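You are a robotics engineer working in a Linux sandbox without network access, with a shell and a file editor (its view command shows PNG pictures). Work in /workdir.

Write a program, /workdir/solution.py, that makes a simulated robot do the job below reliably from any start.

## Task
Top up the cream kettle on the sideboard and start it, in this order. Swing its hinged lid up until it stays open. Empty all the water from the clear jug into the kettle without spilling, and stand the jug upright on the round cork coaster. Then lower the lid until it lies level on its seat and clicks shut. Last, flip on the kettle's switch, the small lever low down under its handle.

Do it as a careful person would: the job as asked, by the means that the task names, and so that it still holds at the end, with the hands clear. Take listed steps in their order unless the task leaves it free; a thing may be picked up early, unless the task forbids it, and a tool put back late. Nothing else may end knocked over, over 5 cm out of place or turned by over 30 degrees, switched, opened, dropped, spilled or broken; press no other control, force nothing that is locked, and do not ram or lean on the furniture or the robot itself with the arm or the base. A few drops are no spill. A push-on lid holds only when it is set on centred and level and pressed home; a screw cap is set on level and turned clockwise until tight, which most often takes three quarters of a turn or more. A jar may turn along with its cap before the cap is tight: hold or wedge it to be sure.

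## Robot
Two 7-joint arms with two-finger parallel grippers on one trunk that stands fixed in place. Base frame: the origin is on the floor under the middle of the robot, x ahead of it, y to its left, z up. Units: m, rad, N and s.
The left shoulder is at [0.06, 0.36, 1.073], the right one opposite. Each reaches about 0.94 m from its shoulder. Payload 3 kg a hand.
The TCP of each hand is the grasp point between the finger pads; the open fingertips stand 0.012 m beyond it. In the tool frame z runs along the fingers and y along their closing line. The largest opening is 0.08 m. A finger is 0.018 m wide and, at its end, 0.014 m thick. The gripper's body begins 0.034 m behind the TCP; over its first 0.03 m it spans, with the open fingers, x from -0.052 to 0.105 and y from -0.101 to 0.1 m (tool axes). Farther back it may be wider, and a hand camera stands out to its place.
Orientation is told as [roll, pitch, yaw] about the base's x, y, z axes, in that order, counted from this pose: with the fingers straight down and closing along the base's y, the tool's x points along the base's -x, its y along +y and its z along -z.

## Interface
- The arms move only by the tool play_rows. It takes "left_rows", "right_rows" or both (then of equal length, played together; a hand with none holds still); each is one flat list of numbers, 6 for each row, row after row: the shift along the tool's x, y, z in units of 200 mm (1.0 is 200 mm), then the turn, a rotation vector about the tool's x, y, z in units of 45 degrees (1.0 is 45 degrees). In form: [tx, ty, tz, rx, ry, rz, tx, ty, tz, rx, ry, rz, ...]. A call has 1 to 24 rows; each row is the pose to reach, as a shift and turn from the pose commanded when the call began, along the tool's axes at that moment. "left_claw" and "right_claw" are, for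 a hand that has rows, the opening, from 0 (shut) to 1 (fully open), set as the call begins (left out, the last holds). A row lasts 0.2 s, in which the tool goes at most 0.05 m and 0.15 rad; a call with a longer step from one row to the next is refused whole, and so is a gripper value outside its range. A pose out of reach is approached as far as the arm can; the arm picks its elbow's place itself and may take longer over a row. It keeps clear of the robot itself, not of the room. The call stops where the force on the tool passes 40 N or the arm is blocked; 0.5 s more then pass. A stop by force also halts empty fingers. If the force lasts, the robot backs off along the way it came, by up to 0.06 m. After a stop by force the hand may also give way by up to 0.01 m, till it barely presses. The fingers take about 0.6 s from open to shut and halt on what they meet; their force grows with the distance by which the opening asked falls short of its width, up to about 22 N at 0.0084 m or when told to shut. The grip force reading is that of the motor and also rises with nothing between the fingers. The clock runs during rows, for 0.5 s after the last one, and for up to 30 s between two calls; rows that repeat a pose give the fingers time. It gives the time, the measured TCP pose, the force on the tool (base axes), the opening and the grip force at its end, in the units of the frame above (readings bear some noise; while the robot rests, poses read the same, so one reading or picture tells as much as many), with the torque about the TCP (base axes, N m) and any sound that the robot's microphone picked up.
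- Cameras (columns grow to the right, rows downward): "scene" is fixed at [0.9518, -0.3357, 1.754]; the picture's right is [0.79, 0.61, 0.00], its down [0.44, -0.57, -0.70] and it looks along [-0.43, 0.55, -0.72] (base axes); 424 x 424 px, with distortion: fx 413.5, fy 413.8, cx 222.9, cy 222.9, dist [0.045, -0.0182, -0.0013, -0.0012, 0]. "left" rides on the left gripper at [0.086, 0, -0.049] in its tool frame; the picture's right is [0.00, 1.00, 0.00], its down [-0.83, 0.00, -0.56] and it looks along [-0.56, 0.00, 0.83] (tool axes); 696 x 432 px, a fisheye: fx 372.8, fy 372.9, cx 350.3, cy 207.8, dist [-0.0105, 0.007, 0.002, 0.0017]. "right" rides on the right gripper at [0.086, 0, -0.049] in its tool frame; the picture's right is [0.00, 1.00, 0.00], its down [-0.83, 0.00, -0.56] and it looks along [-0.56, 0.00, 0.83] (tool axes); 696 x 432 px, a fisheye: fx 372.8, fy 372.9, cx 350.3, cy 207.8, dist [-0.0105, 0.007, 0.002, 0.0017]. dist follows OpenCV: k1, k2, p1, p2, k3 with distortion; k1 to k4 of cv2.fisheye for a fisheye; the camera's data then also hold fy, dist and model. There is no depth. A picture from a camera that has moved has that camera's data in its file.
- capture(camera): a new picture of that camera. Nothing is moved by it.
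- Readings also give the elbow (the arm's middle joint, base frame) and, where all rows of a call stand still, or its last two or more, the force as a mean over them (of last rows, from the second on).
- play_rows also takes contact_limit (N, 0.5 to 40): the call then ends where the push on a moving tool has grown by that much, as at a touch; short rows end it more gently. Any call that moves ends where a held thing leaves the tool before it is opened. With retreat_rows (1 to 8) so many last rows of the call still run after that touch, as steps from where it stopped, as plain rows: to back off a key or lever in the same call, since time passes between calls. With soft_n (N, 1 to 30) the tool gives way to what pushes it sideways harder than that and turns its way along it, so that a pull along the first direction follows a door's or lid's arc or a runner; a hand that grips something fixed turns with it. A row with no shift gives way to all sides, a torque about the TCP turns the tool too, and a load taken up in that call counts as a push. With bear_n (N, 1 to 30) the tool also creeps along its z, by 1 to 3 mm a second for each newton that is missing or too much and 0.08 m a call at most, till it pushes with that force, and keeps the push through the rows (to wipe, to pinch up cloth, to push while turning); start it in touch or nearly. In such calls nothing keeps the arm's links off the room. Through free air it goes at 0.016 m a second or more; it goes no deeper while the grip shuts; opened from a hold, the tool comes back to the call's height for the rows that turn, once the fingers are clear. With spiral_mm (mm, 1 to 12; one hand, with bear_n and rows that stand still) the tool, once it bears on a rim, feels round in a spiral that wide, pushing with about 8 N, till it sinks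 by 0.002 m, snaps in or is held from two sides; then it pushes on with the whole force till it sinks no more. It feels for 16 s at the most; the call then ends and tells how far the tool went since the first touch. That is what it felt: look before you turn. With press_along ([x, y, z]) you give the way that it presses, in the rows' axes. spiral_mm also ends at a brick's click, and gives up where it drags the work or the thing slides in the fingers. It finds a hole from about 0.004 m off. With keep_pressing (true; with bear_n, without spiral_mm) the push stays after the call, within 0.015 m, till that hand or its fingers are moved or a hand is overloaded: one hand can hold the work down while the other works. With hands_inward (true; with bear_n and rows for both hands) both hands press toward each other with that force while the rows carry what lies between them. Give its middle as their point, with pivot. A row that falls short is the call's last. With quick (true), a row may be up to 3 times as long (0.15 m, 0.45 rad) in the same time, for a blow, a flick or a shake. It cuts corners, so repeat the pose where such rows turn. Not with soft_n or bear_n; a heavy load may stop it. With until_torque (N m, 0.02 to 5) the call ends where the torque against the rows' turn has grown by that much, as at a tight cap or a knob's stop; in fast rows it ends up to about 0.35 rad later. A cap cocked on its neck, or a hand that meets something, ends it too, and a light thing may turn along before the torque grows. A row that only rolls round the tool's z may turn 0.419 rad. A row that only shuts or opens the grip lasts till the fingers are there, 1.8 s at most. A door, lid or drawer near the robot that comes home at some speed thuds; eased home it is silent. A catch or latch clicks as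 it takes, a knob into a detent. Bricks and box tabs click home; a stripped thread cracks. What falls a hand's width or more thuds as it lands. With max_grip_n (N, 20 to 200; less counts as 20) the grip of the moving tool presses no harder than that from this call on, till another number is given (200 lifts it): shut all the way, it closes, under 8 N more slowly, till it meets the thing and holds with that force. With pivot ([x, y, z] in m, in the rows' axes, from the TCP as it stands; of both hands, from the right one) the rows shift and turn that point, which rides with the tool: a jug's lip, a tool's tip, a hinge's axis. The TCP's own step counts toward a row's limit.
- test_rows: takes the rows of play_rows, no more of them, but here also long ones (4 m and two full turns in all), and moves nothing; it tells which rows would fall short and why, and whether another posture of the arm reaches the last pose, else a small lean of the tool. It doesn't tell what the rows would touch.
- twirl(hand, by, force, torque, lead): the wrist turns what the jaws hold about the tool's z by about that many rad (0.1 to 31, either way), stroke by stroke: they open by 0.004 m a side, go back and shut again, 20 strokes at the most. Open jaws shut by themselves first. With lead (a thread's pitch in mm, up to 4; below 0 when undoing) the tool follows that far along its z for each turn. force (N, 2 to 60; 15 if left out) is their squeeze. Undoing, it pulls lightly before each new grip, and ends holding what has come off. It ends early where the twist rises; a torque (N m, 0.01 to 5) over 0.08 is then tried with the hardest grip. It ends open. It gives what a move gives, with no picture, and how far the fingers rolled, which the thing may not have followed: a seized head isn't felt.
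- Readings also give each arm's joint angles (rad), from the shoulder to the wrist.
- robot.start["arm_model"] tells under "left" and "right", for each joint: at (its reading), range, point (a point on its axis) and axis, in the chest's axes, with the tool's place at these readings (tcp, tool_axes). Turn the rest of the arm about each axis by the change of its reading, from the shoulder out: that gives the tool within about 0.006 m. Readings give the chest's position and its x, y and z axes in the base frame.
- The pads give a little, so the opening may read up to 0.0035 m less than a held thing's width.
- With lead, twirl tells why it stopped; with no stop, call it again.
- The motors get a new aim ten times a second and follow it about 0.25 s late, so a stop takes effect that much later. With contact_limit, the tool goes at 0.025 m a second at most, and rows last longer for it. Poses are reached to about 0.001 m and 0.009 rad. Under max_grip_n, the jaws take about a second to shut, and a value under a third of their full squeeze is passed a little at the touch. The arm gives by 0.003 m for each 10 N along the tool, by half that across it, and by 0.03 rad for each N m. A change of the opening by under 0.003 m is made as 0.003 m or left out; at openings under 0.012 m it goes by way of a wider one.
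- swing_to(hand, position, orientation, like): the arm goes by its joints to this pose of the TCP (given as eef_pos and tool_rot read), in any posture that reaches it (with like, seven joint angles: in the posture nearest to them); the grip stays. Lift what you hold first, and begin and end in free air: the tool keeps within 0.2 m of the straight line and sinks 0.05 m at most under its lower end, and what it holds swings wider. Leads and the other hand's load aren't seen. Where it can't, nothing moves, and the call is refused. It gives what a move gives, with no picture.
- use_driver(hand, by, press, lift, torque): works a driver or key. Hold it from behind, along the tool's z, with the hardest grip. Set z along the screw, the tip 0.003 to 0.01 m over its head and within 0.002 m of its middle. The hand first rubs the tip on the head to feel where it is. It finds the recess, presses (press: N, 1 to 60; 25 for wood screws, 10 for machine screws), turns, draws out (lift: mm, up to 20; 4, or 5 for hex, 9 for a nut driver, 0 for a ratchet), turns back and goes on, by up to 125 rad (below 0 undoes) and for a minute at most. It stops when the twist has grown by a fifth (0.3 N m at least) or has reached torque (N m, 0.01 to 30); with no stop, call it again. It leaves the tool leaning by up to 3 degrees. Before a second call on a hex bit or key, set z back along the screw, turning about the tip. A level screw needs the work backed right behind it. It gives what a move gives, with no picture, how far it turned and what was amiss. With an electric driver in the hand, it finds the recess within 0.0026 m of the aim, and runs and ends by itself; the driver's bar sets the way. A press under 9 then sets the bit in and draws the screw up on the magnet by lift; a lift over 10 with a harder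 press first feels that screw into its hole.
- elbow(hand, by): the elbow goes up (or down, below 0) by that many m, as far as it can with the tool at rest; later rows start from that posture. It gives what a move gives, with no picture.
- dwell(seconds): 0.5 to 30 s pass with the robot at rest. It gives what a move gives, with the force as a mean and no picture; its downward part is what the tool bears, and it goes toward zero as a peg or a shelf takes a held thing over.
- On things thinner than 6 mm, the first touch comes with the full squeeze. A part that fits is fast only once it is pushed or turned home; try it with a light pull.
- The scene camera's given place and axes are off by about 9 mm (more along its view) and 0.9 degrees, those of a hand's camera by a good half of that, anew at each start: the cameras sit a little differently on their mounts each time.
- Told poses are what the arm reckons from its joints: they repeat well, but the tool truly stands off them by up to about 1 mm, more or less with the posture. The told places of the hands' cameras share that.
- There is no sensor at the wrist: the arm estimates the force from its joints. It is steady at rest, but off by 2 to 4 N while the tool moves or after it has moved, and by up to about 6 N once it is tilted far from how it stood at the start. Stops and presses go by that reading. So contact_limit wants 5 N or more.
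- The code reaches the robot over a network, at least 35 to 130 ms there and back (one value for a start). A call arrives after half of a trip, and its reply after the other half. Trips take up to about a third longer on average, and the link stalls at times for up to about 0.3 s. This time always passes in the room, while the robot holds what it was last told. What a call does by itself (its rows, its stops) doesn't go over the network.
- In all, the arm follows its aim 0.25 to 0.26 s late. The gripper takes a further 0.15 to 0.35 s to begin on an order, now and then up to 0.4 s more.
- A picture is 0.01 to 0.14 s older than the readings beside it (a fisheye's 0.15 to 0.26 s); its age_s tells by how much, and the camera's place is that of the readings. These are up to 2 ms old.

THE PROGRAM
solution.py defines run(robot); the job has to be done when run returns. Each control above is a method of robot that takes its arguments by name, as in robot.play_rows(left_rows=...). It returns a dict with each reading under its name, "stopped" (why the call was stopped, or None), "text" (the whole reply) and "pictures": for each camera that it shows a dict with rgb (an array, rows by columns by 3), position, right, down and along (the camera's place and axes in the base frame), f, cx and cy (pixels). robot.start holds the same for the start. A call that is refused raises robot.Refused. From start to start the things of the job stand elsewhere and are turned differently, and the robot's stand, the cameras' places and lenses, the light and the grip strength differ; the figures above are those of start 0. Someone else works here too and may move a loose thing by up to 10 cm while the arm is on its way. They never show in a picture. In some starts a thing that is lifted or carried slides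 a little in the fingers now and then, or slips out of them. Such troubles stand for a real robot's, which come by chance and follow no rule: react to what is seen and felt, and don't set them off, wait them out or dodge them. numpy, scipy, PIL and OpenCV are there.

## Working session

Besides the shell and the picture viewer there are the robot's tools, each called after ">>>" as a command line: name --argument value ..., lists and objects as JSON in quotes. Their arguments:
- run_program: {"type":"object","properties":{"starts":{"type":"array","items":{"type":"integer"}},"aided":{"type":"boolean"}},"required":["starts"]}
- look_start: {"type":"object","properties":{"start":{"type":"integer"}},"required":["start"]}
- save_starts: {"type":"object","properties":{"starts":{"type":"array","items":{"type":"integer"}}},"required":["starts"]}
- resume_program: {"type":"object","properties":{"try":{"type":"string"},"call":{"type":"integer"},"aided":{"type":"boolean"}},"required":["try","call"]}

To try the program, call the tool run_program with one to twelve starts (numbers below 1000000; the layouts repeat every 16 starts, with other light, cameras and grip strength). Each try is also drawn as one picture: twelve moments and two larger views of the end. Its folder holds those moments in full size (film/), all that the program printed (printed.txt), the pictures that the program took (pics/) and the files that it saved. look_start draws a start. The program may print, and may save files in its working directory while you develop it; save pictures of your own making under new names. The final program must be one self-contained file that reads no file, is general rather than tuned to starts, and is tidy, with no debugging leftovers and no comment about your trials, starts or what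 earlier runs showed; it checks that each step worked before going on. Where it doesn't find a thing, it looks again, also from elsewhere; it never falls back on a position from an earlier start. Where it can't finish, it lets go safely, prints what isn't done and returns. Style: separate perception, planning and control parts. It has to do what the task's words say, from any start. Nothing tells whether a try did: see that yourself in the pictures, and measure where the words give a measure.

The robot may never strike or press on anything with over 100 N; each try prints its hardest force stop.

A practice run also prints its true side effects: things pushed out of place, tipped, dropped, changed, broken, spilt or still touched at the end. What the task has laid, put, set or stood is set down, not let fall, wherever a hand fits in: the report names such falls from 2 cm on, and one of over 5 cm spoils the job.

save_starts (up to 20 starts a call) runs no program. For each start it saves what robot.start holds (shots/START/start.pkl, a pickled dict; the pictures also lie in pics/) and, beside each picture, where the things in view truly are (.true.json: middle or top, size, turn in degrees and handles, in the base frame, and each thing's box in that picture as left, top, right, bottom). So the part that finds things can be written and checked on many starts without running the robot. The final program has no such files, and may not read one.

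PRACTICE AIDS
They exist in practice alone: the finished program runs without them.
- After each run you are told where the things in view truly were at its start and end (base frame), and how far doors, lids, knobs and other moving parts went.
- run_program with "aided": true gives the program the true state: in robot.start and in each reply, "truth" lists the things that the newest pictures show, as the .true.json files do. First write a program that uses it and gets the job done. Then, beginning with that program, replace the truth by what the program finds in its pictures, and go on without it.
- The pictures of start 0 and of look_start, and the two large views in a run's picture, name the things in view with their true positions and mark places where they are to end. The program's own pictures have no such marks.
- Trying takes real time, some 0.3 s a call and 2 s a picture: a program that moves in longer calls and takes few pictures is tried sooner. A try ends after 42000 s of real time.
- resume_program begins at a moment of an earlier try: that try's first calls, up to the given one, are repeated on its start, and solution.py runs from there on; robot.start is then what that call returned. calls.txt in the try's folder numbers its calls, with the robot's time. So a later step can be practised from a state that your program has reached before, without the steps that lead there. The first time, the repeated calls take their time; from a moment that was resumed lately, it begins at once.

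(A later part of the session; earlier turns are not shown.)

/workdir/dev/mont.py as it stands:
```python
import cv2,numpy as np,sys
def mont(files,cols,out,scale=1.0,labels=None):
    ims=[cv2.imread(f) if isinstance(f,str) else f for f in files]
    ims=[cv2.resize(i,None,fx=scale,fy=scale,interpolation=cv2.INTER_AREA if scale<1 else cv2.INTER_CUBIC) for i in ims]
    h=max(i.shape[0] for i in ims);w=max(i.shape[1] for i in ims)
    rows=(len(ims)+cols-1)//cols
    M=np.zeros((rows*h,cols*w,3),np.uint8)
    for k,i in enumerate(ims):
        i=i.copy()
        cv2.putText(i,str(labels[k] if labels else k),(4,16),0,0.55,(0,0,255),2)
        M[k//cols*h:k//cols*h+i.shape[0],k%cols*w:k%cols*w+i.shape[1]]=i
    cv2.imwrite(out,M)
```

View /workdir/dev/a.png

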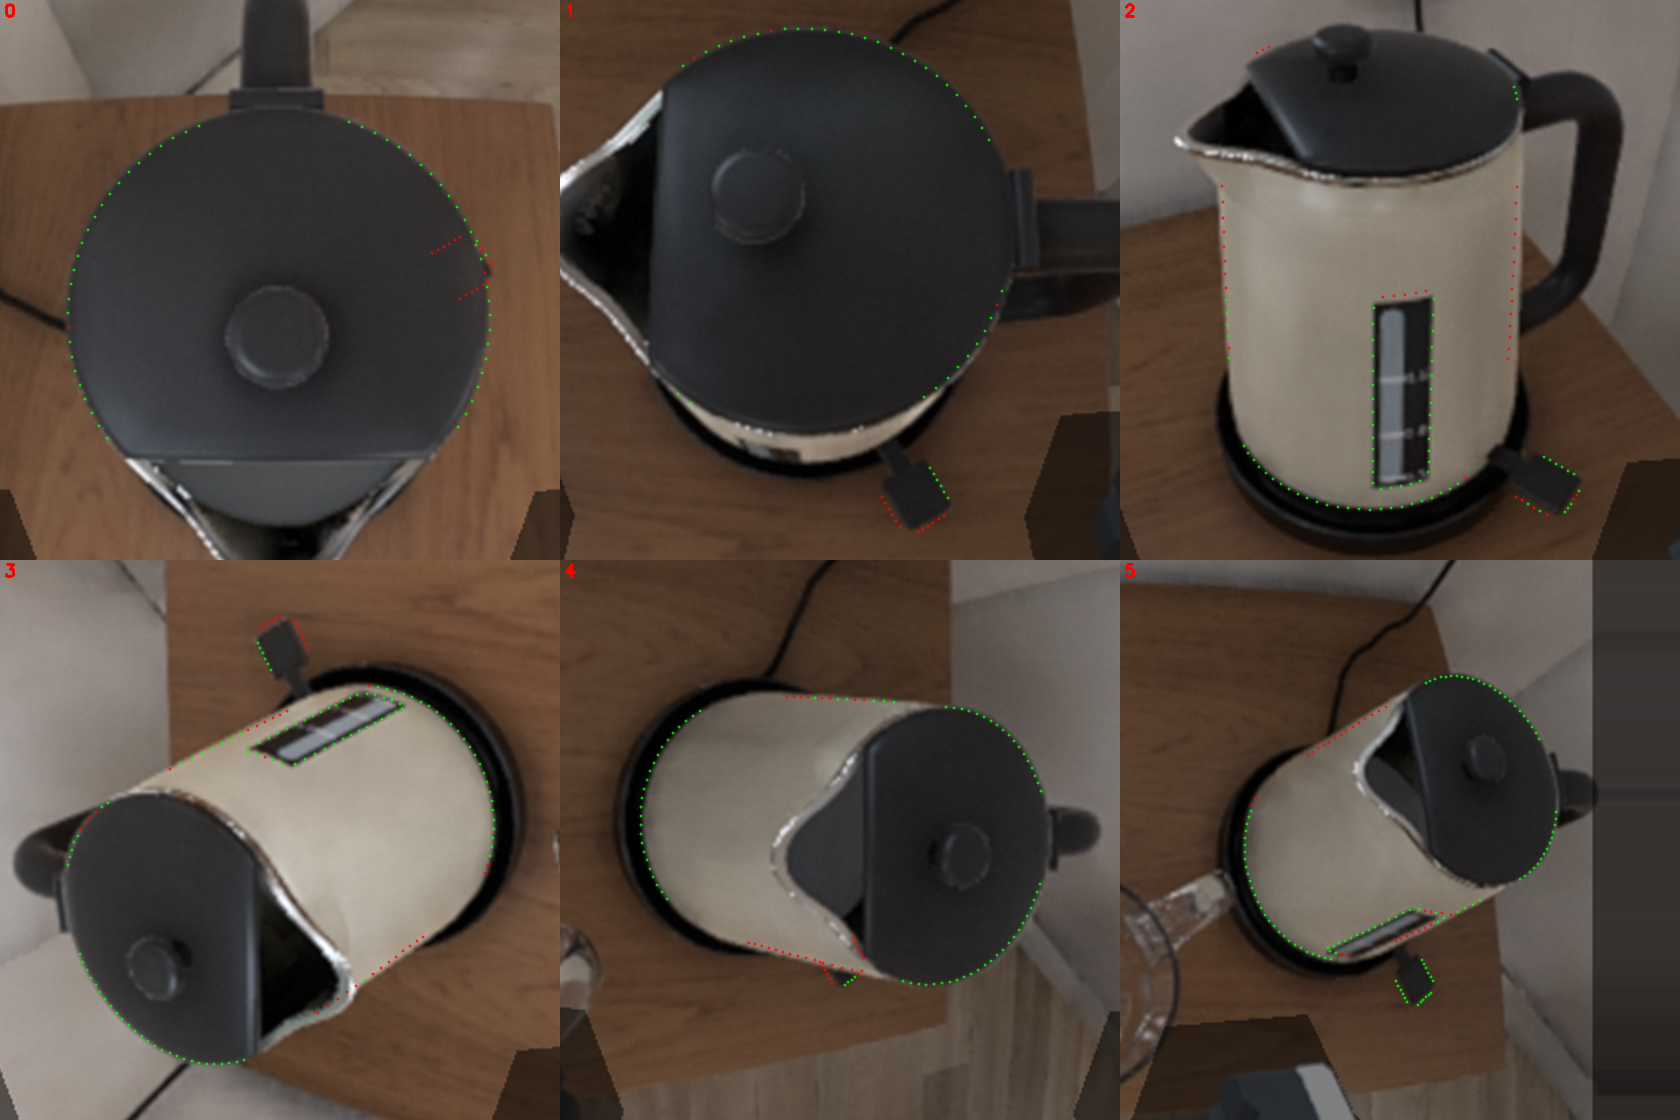

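```bash
cd /workdir && ls -la . src dev && cat src/a_head.py src/b_things.py
```

```text
.:
total 64
drwxr-xr-x  8 agent agent  4096 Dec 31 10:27 .
drwxr-xr-x 22 root  root   4096 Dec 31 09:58 ..
drwxr-xr-x  2 agent agent  4096 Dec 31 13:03 dev
drwxr-xr-x  2 agent agent  4096 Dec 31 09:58 pics
drwxr-xr-x 40 agent agent  4096 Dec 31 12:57 runs
drwxr-xr-x 18 agent agent  4096 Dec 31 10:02 shots
-rw-r--r--  1 agent agent 29499 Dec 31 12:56 solution.py
drwxr-xr-x  2 agent agent  4096 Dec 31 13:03 src
drwxr-xr-x  3 agent agent  4096 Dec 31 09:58 start0

dev:
total 15148
drwxr-xr-x 2 agent agent    4096 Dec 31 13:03 .
drwxr-xr-x 8 agent agent    4096 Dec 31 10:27 ..
-rw-r--r-- 1 agent agent    1905 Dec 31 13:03 P.py
-rw-r--r-- 1 agent agent 1690525 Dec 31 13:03 a.png
-rw-r--r-- 1 agent agent 2636949 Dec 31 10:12 b.png
-rw-r--r-- 1 agent agent   28568 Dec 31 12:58 base.py
-rw-r--r-- 1 agent agent     977 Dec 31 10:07 e1.py
-rw-r--r-- 1 agent agent     919 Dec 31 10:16 e2.py
-rw-r--r-- 1 agent agent    1333 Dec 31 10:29 e3.py
-rw-r--r-- 1 agent agent     808 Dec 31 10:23 e4.py
-rw-r--r-- 1 agent agent     966 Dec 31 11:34 e5.py
-rw-r--r-- 1 agent agent    1151 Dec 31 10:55 e6.py
-rw-r--r-- 1 agent agent     272 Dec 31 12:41 e7.py
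-rw-r--r-- 1 agent agent     925 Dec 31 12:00 e8.py
-rw-r--r-- 1 agent agent     931 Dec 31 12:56 e9.py
-rw-r--r-- 1 agent agent   11022 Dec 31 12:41 glue.py
-rwxr-xr-x 1 agent agent     107 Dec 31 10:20 last.sh
-rw-r--r-- 1 agent agent    9778 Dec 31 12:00 lib.py
-rw-r--r-- 1 agent agent 3194936 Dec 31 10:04 m_left.png
-rw-r--r-- 1 agent agent 3219731 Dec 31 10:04 m_right.png
-rw-r--r-- 1 agent agent 4604217 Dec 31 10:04 m_scene.png
-rw-r--r-- 1 agent agent     632 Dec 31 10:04 mont.py
-rw-r--r-- 1 agent agent     450 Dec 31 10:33 pics.py
-rw-r--r-- 1 agent agent     883 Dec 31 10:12 rect.py
-rw-r--r-- 1 agent agent    1232 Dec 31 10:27 t1.py
-rw-r--r-- 1 agent agent    1339 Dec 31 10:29 t2.py
-rw-r--r-- 1 agent agent     748 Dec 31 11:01 t3.py
-rw-r--r-- 1 agent agent     570 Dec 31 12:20 t4.py
-rw-r--r-- 1 agent agent    1040 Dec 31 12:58 t5.py
-rw-r--r-- 1 agent agent     487 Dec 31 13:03 t6.py
-rw-r--r-- 1 agent agent     523 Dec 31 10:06 truth.py
-rwxr-xr-x 1 agent agent      91 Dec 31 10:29 x.sh

src:
total 36
drwxr-xr-x 2 agent agent 4096 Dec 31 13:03 .
drwxr-xr-x 8 agent agent 4096 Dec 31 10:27 ..
-rw-r--r-- 1 agent agent 4084 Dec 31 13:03 a_head.py
-rw-r--r-- 1 agent agent 5724 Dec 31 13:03 b_things.py
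-rw-r--r-- 1 agent agent 6914 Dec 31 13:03 c_sight.py
-rw-r--r-- 1 agent agent 4206 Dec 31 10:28 d_kin.py
"""Top up the kettle from the glass jug, stand the jug on the coaster, shut the lid and switch on.

The file has four parts: geometry and the sizes of the things, perception, planning and control.
Lengths are in m and angles in rad, unless a name or a helper says degrees.
"""
from collections import namedtuple

import cv2
import numpy as np
from scipy.ndimage import map_coordinates
from scipy.optimize import least_squares
from scipy.spatial.transform import Rotation

# ======================================================================================
# Geometry
# ======================================================================================

EX, EY, UP = np.eye(3)
TOOL_DOWN = np.diag([-1.0, 1.0, -1.0])


def vec(*values):
    return np.array(values, float)


def unit(v):
    v = np.asarray(v, float)
    return v / np.linalg.norm(v, axis=-1, keepdims=True)


def heading(degrees, dip=0.0):
    """Unit vector at this bearing, pointing `dip` degrees below the horizon."""
    a, d = np.radians(degrees), np.radians(dip)
    return vec(np.cos(a) * np.cos(d), np.sin(a) * np.cos(d), -np.sin(d))


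def bearing(v):
    return np.degrees(np.arctan2(v[1], v[0]))


def wrap(degrees):
    return (degrees + 180.0) % 360.0 - 180.0


def from_rotvec(v):
    return Rotation.from_rotvec(v).as_matrix()


def to_rotvec(matrix):
    return Rotation.from_matrix(matrix).as_rotvec()


def turn(axis, degrees):
    return from_rotvec(np.asarray(axis) * np.radians(degrees))


def axes(z, x_hint):
    """Rotation with this z axis and its x axis as near to the hint as may be."""
    z = unit(z)
    x = unit(x_hint - z * (z @ x_hint))
    return np.column_stack([x, np.cross(z, x), z])


def polar(radius, degrees, z):
    """Points given by their distance from the z axis, their bearing and their height."""
    a = np.radians(degrees)
    return np.stack(np.broadcast_arrays(radius * np.cos(a), radius * np.sin(a), z), -1)


def span(v):
    """Level length of a vector."""
    return np.linalg.norm(np.asarray(v)[..., :2], axis=-1)


def grid(centre, half, step):
    """Square of level points about a centre, as an array of rows (y) by columns (x) by 3."""
    ticks = np.arange(-half, half + step / 2, step)
    return centre + ticks[None, :, None] * EX + ticks[:, None, None] * EY


class Pose:
    """A rigid motion; `a @ b` chains two of them and `pose(points)` maps points."""

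    def __init__(self, p=(0.0, 0.0, 0.0), R=np.eye(3)):
        self.p, self.R = np.array(p, float), np.array(R, float)

    @classmethod
    def standing(cls, p, yaw):
        return cls(p, turn(UP, yaw))

    def __matmul__(self, other):
        return Pose(self(other.p), self.R @ other.R)

    def __call__(self, points):
        return np.asarray(points, float) @ self.R.T + self.p

    @property
    def inv(self):
        return Pose(-self.R.T @ self.p, self.R.T)

    @property
    def yaw(self):
        """Bearing of the x axis in degrees, whatever the turn about the y axis."""
        return wrap(bearing(self.R[:, 1]) - 90.0)

    @property
    def tilt(self):
        return np.degrees(np.arccos(np.clip(self.R[2, 2], -1.0, 1.0)))

    def shifted(self, by):
        return Pose(self.p + by, self.R)

    def backed(self, distance):
        return self.shifted(-distance * self.R[:, 2])

    def turned(self, R, about):
        return Pose(about + R @ (self.p - about), R @ self.R)

    def gap(self, other):
        """Distance and angle to another pose."""
        return np.linalg.norm(other.p - self.p), np.linalg.norm(to_rotvec(other.R @ self.R.T))


def chain(poses, step=0.03, swing=0.1):
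    """Closely spaced poses along the straight ways between the given ones, less the first."""
    result = []
    for a, b in zip(poses, poses[1:]):
        distance, angle = a.gap(b)
        count = int(max(1, np.ceil(distance / step - 1e-6), np.ceil(angle / swing - 1e-6)))
        rotation = to_rotvec(b.R @ a.R.T)
        result += [Pose(a.p + (b.p - a.p) * k, from_rotvec(rotation * k) @ a.R)
                   for k in np.arange(1, count + 1) / count]
    return result


# ======================================================================================
# The things: their sizes, and the outlines that they show to a camera
# ======================================================================================

TABLE = 0.82
EDGE, LINE, TINT = range(3)

# Points of an outline and its direction at each. An EDGE is darker, and a TINT browner, on the left
# of that direction as the camera sees it. A LINE is thin and dark.
Marks = namedtuple("Marks", "points tangents kinds")


def marks(points, tangents, kind=EDGE, shown=True):
    shown = np.broadcast_to(shown, len(points))
    tangents = unit(np.broadcast_to(tangents, points.shape))
    return Marks(points[shown], tangents[shown], np.full(shown.sum(), kind))


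def joined(*parts):
    return Marks(*map(np.concatenate, zip(*parts)))


def moved(part, pose):
    return Marks(pose(part.points), part.tangents @ pose.R.T, part.kinds)


def rounded_edge(core, tangents, radius, eye):
    """Silhouette of a rounded edge whose core runs anticlockwise about a part, and its normals."""
    normals = unit(np.cross(core - eye, tangents))
    return core + radius * normals, normals


class Kettle:
    """Its frame stands on the table under its middle, with x toward the spout."""

    FOOT, RIM = 0.03, 0.212
    RADII = (0.076, 0.0585, 0.0)
    GAUGE = (69.0, 90.0, 0.047, 0.162)
    LID_EDGE = (0.0535, 0.214, 0.004)
    LID_FRONT = 0.043
    HINGE = vec(-0.0615, 0.0, 0.215)
    KNOB = vec(0.013, 0.0, 0.238)
    KNOB_TOP, KNOB_WIDTH = 0.243, 0.023
    AJAR, STAYS, OPEN = 2.8, 74.0, 82.0
    SWITCH = Pose.standing(polar(0.0725, 119.5, 0.038), 119.5)
    PADDLE = (0.026, 0.052, 0.011, 0.003)
    SWITCH_ON = 14.0

    @classmethod
    def radius(cls, z):
        bottom, top, bulge = cls.RADII
        t = (z - 0.03) / 0.182
        return bottom + (top - bottom) * t + 4 * bulge * t * (1 - t)

    @classmethod
    def lid(cls, degrees):
        return Pose().turned(turn(EY, -degrees), cls.HINGE)

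    @classmethod
    def switch(cls, degrees):
        return cls.SWITCH @ Pose(R=turn(EY, degrees))

    @classmethod
    def faces(cls, points, eye, least=0.2):
        normals = unit(unit(points * vec(1, 1, 0)) + 0.1 * UP)
        return np.sum(normals * unit(eye - points), -1) > least

    @classmethod
    def body_outline(cls, eye):
        """The cream body's flanks, its border with the black foot, and the water gauge."""
        def on_wall(degrees, z):
            points = polar(cls.radius(z), degrees, z)
            return points, np.gradient(points, axis=0)

        left, right, low, high = cls.GAUGE
        across, upward = np.linspace(left + 3, right - 3, 5), np.linspace(low + 0.005, high - 0.005, 14)
        painted = [on_wall(np.arange(108.0, -228.0, -4.0), cls.FOOT), on_wall(across, low),
                   on_wall(right, upward), on_wall(across[::-1], high), on_wall(left, upward[::-1])]
        parts = [marks(points, tangents, EDGE, cls.faces(points, eye)) for points, tangents in painted]
        z = np.linspace(0.07, 0.175, 14)
        slope = (cls.radius(z + 1e-3) - cls.radius(z)) / 1e-3
        cosine = (cls.radius(z) + slope * (eye[2] - z)) / span(eye)
        if np.abs(cosine).max() < 0.6:
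            for side in (1, -1):
                points, tangents = on_wall(bearing(eye) + side * np.degrees(np.arccos(cosine)), z)
                parts.append(marks(points, -side * tangents, TINT))
        return joined(*parts)

    @classmethod
    def lid_outline(cls, eye, degrees):
        """The dark lid's edge, where the room lies behind it."""
        lid = cls.lid(degrees)
        eye = lid.inv(eye)
        radius, z, rounding = cls.LID_EDGE
        around = np.r_[55:160:4, 203:308:4]
        core, tangents = polar(radius, around, z), polar(1.0, around + 90, 0.0)
        if degrees > 30:
            front = vec(cls.LID_FRONT - rounding, 0, z) + np.linspace(-0.028, 0.028, 14)[:, None] * EY
            core, tangents = np.vstack([core, front]), np.vstack([tangents, np.tile(EY, (14, 1))])
        tangents = tangents * np.sign(eye[2] - z)
        points, normals = rounded_edge(core, tangents, rounding, eye)
        shown = (normals[:, 2] < 0.85) & (normals[:, 2] > (-0.85 if degrees > 30 else 0.05))
        return moved(marks(points, tangents, EDGE, shown), lid)

    @classmethod
    def switch_outline(cls, eye, degrees):
        lever = cls.switch(degrees)
        inner, outer, half, rounding = cls.PADDLE
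        corners = np.array([[inner, -half, 0], [outer, -half, 0], [outer, half, 0], [inner, half, 0]])
        sides = [(a + np.linspace(0.15, 0.85, 6)[:, None] * (b - a), b - a) for a, b in zip(corners, corners[1:])]
        parts = [marks(rounded_edge(core, way, rounding, lever.inv(eye))[0], way) for core, way in sides]
        return moved(joined(*parts), lever)


class Jug:
    """Its frame stands under its middle, with x toward the handle."""

    HEIGHT, RADIUS = 0.209, 0.049
    SPOUT = (0.012, 0.0, 22.0, 2.0)
    LIP = vec(-0.062, 0.0, 0.21)

    @classmethod
    def rim(cls, degrees):
        reach, rise, width, power = cls.SPOUT
        bump = np.exp(-np.abs(wrap(degrees - 180.0) / width) ** power)
        return polar(cls.RADIUS + reach * bump, degrees, cls.HEIGHT + rise * bump)

    @classmethod
    def outline(cls, eye=None):
        around = np.r_[-130:131:5, 132.5:229:2.5]
        return marks(cls.rim(around), cls.rim(around + 1) - cls.rim(around - 1), LINE)


class Coaster:
    """Its frame lies in the middle of its top."""

    HEIGHT, RADIUS = 0.006, 0.05

    @classmethod
    def outline(cls, eye=None):
        around = np.arange(0.0, 360.0, 7.5)
        return marks(polar(cls.RADIUS, around, 0.0), polar(1.0, around - 90, 0.0))
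```

```bash
cd /workdir && cat src/c_sight.py src/d_kin.py && cat dev/P.py dev/t6.py
```

```text
# ======================================================================================
# Perception
# ======================================================================================

Match = namedtuple("Match", "points pixels normals strength")
Fit = namedtuple("Fit", "pose support")


def camera_pose(picture):
    frame = np.column_stack([picture["right"], picture["down"], picture["along"]])
    return Pose(picture["position"], Rotation.from_matrix(frame).as_matrix())


def sample(image, pixels):
    return map_coordinates(image, [pixels[..., 1], pixels[..., 0]], order=1, mode="nearest")


class Mount:
    """How far a camera truly sits off its told place."""

    def __init__(self, shift, angle):
        self.spread = np.repeat([shift, angle], 3)
        self.set(np.zeros(6))

    def set(self, values):
        self.values = values
        error = values * self.spread
        self.pose = Pose(error[:3], from_rotvec(error[3:]))


class View:
    """One picture with its camera's geometry; `tool` and `width` tell where the fingers hide it."""

    def __init__(self, picture, mount, tool=None, width=0.0):
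        self.told, self.mount = camera_pose(picture), mount
        self.focal = vec(picture["f"], picture.get("fy", picture["f"]))
        self.centre = vec(picture["cx"], picture["cy"])
        self.distortion = picture.get("dist", np.zeros(5))
        self.fisheye = picture.get("model") == "fisheye"
        rgb = cv2.GaussianBlur(np.asarray(picture["rgb"], np.float32), (0, 0), 0.7)
        self.grey = rgb.mean(2)
        self.brown = np.log((rgb[..., 0] + 10) / (rgb[..., 1] + 10))
        self.free = np.zeros(self.grey.shape, np.float32)
        self.free[4:-4, 4:-4] = 1.0
        if tool is not None:
            self.mask_fingers(tool, width)

    def mask_fingers(self, tool, width):
        tip = [(-0.004, 0.016), (0.019, 0.016), (-0.004, -0.012), (0.019, -0.012)]
        shank = [(0.002, -0.012), (0.019, -0.002), (0.008, -0.036), (0.032, -0.036)]
        for side in (1, -1):
            for section in (tip, shank):
                corners = [(x, side * (width / 2 + y), z) for y, z in section for x in (-0.012, 0.012)]
                cv2.fillConvexPoly(self.free, cv2.convexHull(self.project(tool(corners)).astype(np.int32)), 0.0)

    @property
    def pose(self):
        return self.told @ self.mount.pose

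    def project(self, points):
        x, y, z = np.moveaxis(self.pose.inv(points), -1, 0)
        if self.fisheye:
            r = np.hypot(x, y) + 1e-9
            angle = np.arctan2(r, z)
            scale = angle * np.polyval([*self.distortion[::-1], 1.0], np.minimum(angle, 1.3) ** 2) / r
            x, y = x * scale, y * scale
        else:
            k1, k2, p1, p2, k3 = self.distortion
            x, y = x / np.maximum(z, 1e-3), y / np.maximum(z, 1e-3)
            r2 = np.minimum(x * x + y * y, 1.0)
            scale = np.polyval([k3, k2, k1, 1.0], r2) + 2 * np.clip(p1 * y + p2 * x, -0.1, 0.1)
            x, y = x * scale + p2 * r2, y * scale + p1 * r2
        return np.stack([x, y], -1) * self.focal + self.centre

    def shows(self, pixels):
        return sample(self.free, pixels) > 0.5

    def across(self, points, tangents):
        """Pixels of outline points, and the unit steps to the right of the outline."""
        pixels = self.project(points)
        along = unit(self.project(points + 1e-4 * tangents) - pixels + 1e-12)
        return pixels, along[..., ::-1] * vec(-1, 1)

    def response(self, pixels, normals, kind):
        """How strongly the picture shows a mark of this kind; about 1 for a faint but clear one."""
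        if kind == TINT:
            return (sample(self.brown, pixels - normals) - sample(self.brown, pixels + normals)) / 0.05
        step = normals * (2.5 if kind == LINE else 1.0)
        left, middle, right = (sample(self.grey, pixels + k * step) for k in (-1, 0, 1))
        if kind == LINE:
            return ((left + right) / 2 - 0.3 * np.abs(right - left) - middle) / (0.05 * (middle + 25))
        return (right - left) / (0.06 * ((left + right) / 2 + 25))

    def match(self, pose, outline, reach):
        """Where, within `reach` pixels across it, the picture shows each point of a thing's outline."""
        local = outline(pose.inv(self.pose.p))
        pixels, normals = self.across(*moved(local, pose)[:2])
        shown = self.shows(pixels)
        pixels, normals, kinds = pixels[shown], normals[shown], local.kinds[shown]
        offsets = np.arange(-reach, reach + 0.1, 0.25 if reach < 7 else 1.0)
        tried = pixels[:, None] + offsets[:, None] * normals[:, None]
        response = np.zeros(tried.shape[:2])
        for kind in set(kinds):
            step = normals[kinds == kind, None]
            aside = step[..., ::-1] * vec(1, -1)
            response[kinds == kind] = np.mean(
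                [self.response(tried[kinds == kind] + k * aside, step, kind) for k in (-1.5, 0, 1.5)], 0)
        best = np.argmax(response * np.exp(-0.5 * (offsets / reach) ** 2), 1)
        rows = np.arange(len(best))
        return Match(local.points[shown], tried[rows, best], normals, response[rows, best])

    def misses(self, pose, match):
        return np.sum((self.project(pose(match.points)) - match.pixels) * match.normals, -1)

    def support(self, pose, outline, slack=1.5):
        """Share of a thing's outline that the picture shows in its place."""
        match = self.match(pose, outline, 2 * slack)
        return np.sum((match.strength > 1) & (np.abs(self.misses(pose, match)) < slack)) / max(len(match.points), 12)


def fit(views, outline, place, count, reaches, mounts=()):
    """Fit a thing's outline to the views, searching less widely in each round.

    `place` makes its pose from `count` numbers that are expected to lie within about 1 of zero.
    The errors of the given camera mounts are fitted along with it.
    """
    def apply(x):
        for k, mount in enumerate(mounts):
            mount.set(x[count + 6 * k:count + 6 * k + 6])
        return place(x[:count])

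    def residuals(x, matches, scale):
        pose = apply(x)
        misses = np.concatenate([view.misses(pose, m)[m.strength > 1] for view, m in zip(views, matches)])
        return np.r_[np.sign(misses) * np.sqrt(np.log1p((misses / scale) ** 2)), x]

    x = np.concatenate([np.zeros(count)] + [mount.values for mount in mounts])
    for reach in reaches:
        matches = [view.match(apply(x), outline, reach) for view in views]
        step = least_squares(lambda dx: residuals(x + dx, matches, reach / 4), np.zeros(len(x)), max_nfev=12)
        x = x + step.x
    pose = apply(x)
    return Fit(pose, np.array([view.support(pose, outline) for view in views]))


def on_table(guess, shift, degrees):
    """Poses near a guess for a thing that stands on the table."""
    return lambda x: Pose.standing(guess.p + shift * vec(x[0], x[1], 0), guess.yaw + degrees * x[2])


# ======================================================================================
# Planning: the arm and the room
# ======================================================================================

class Kinematics:
    """One arm's kinematics, for many postures at once, and the balls that cover its links."""

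    TOOL_BALLS = np.array(
        [[0, 0, -0.245, 0.05], [0, 0, -0.2, 0.055], [0, 0, -0.14, 0.05], [-0.06, 0, -0.125, 0.035],
         [0.05, 0, -0.09, 0.025], [0.095, 0, -0.065, 0.03]]
        + [[0, y, z, r] for y in (-0.075, -0.038, 0, 0.038, 0.075) for z, r in ((-0.06, 0.028), (-0.085, 0.032))])
    RADII = np.r_[[0.07, 0.07, 0.06, 0.06, 0.06, 0.06, 0.06, 0.04, 0.04, 0.055, 0.05], TOOL_BALLS[:, 3]]

    def __init__(self, model, chest):
        self.zero = np.array(model["at"])
        self.low, self.high = np.array(model["range"]).T
        self.points = chest(model["point"])
        self.axes = unit(model["axis"]) @ chest.R.T
        self.tool = chest @ Pose(model["tcp"], Rotation.from_matrix(np.array(model["tool_axes"]).T).as_matrix())
        self.cross = np.array([np.cross(a, np.eye(3)).T for a in self.axes])

    def forward(self, q):
        """TCP, tool axes, joint points and joint axes for postures of shape (n, 7)."""
        angle = (q - self.zero)[:, :, None, None]
        steps = np.eye(3) + np.sin(angle) * self.cross + (1 - np.cos(angle)) * (self.cross @ self.cross)
        R, t = np.broadcast_to(np.eye(3), (len(q), 3, 3)), np.zeros((len(q), 3))
        points, directions = [], []
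        for i in range(7):
            points.append(R @ self.points[i] + t)
            directions.append(R @ self.axes[i])
            R = R @ steps[:, i]
            t = points[-1] - R @ self.points[i]
        return R @ self.tool.p + t, R @ self.tool.R, np.stack(points, 1), np.stack(directions, 1)

    def pose(self, q):
        p, R, _, _ = self.forward(q[None])
        return Pose(p[0], R[0])

    def solve(self, pose, q, rounds):
        """Least joint motion from postures q to a pose, as the rows go; also what is left to it."""
        for k in range(rounds + 1):
            p, R, points, directions = self.forward(q)
            error = np.hstack([pose.p - p, 0.3 * to_rotvec(pose.R @ R.transpose(0, 2, 1))])
            miss = np.linalg.norm(error, axis=1)
            if k == rounds or miss.max() < 3e-4:
                return q, miss
            Jt = np.concatenate([np.cross(directions, p[:, None] - points), 0.3 * directions], 2)
            damped = Jt.transpose(0, 2, 1) @ Jt + (2e-5 + 0.1 * miss ** 2)[:, None, None] * np.eye(6)
            dq = (Jt @ np.linalg.solve(damped, error[:, :, None]))[:, :, 0]
            dq *= np.minimum(1.0, 0.5 / (np.abs(dq).max(1, keepdims=True) + 1e-9))
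            q = np.clip(q + dq, self.low, self.high)

    def postures(self, pose, count=80):
        """A spread of postures that reach a pose, with the shoulder facing forward."""
        low, high = np.r_[-1.5, -1.0, -1.5, 0.8, self.low[4:]], np.r_[1.5, 1.3, 1.5, 2.6, self.high[4:]]
        q, miss = self.solve(pose, np.random.RandomState(1).uniform(low, high, (count, 7)), 25)
        return q[miss < 1e-3]

    def slack(self, q):
        """Angle left to the nearest joint stop, or to the stretched elbow."""
        return np.minimum(np.minimum(q - self.low, self.high - q).min(-1), q[..., 3] - 0.55)

    def balls(self, q):
        p, R, points, directions = self.forward(q)
        shoulder, upper, elbow, wrist = points[:, 0], points[:, 2], points[:, 3], points[:, 4]
        back = directions[:, 4] * np.sign(np.sum(directions[:, 4] * (elbow - wrist), 1, keepdims=True))
        hinge, side = directions[:, 3], -directions[:, 5]
        links = [shoulder + 0.45 * (upper - shoulder), shoulder + 0.75 * (upper - shoulder),
                 elbow + 0.055 * hinge, elbow - 0.055 * hinge,
                 wrist + 0.34 * back, wrist + 0.28 * back, wrist + 0.21 * back,
                 wrist + 0.14 * back + 0.07 * side, wrist + 0.07 * back + 0.085 * side,
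                 wrist, wrist + 0.08 * side]
        tool = p[:, None] + self.TOOL_BALLS[:, :3] @ R.transpose(0, 2, 1)
        return np.concatenate([np.stack(links, 1), tool], 1)


import pickle,glob,sys,time,re,os
sys.path.insert(0,'/workdir/dev')
from mont import mont
for _f in sorted(glob.glob('/workdir/src/[a-e]_*.py')): exec(compile(open(_f).read(),_f,'exec'))
np.set_printoptions(suppress=True,precision=3,linewidth=200)
def things(d): return {t['name']:t for t in d.get('truth',[])}
KS=[(0.8593,0.1422),(0.8239,0.1775),(0.8593,0.2129)]
def trueK(T): c=T['kettle base']['centre'];return Pose.standing((*min(KS,key=lambda k:np.hypot(k[0]-c[0],k[1]-c[1])),0.82),135)
def trueJ(T): t=T['water jug'];return Pose.standing(np.array(t['centre'])*vec(1,1,0)-heading(t['yaw'])*0.025+UP*t['foot_top_z'][0],t['yaw'])
def toolpose(d,h): return Pose(d[h+'_eef_pos'],Rotation.from_euler('xyz',d[h+'_tool_rot']).as_matrix()@TOOL_DOWN)
def survey():
    for f in sorted(glob.glob('/workdir/runs/024*/data.pkl'),key=lambda f:int(re.findall(r'start(\d+)',f)[0])):
        D=pickle.load(open(f,'rb'));T={**things(D['start']),**D['truth']};S=D['start']
        M={h:toolpose(S,h).inv@camera_pose(S['pictures'][h]) for h in('left','right')}
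        m=Mount(0.004,0.007)
        V=[View(p,m,camera_pose(p)@M['left'].inv,0.08) for p in D['left']]
        yield re.findall(r'start(\d+)',f)[0],D,T,V,View(D['right'],Mount(0.004,0.007),camera_pose(D['right'])@M['right'].inv,0.08)
def draw(view,rgb,items,sc=2,reach=3,crop=None):
    im=np.ascontiguousarray(rgb[...,::-1]).copy();im[view.free<0.5]//=2
    im=cv2.resize(im,None,fx=sc,fy=sc,interpolation=cv2.INTER_CUBIC);U=[]
    for pose,outline in items:
        m=view.match(pose,outline,reach);r=view.misses(pose,m)
        for p,s,e in zip(view.project(pose(m.points)),m.strength,r):
            cv2.circle(im,tuple(np.round((p+.5)*sc-.5).astype(int)),1,(0,255,0) if s>1 and abs(e)<1.5 else (0,0,255),-1);U.append(p)
    if crop and U:
        c=((np.min(U,0)+np.max(U,0))/2*sc);im=cv2.getRectSubPix(im,(crop,crop),tuple(np.round(c)))
    return im
from P import *
out=lambda eye:joined(Kettle.body_outline(eye),Kettle.lid_outline(eye,0))
for n,D,T,V,R in survey():
    K=trueK(T);t=time.time()
    F=fit(V[:7],out,on_table(K,0.02,10),3,(20,10,5,3),[V[0].mount])
    print(n,K.inv(F.pose.p)*1e3,round(F.pose.yaw,1),F.support.round(2),V[0].mount.values.round(1),round(time.time()-t,1))
    if n=='7': mont([draw(v,p['rgb'],[(F.pose,out),(F.pose,lambda e:Kettle.switch_outline(e,0))],crop=560) for v,p in zip(V[:6],D['left'])],3,'a.png')
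```

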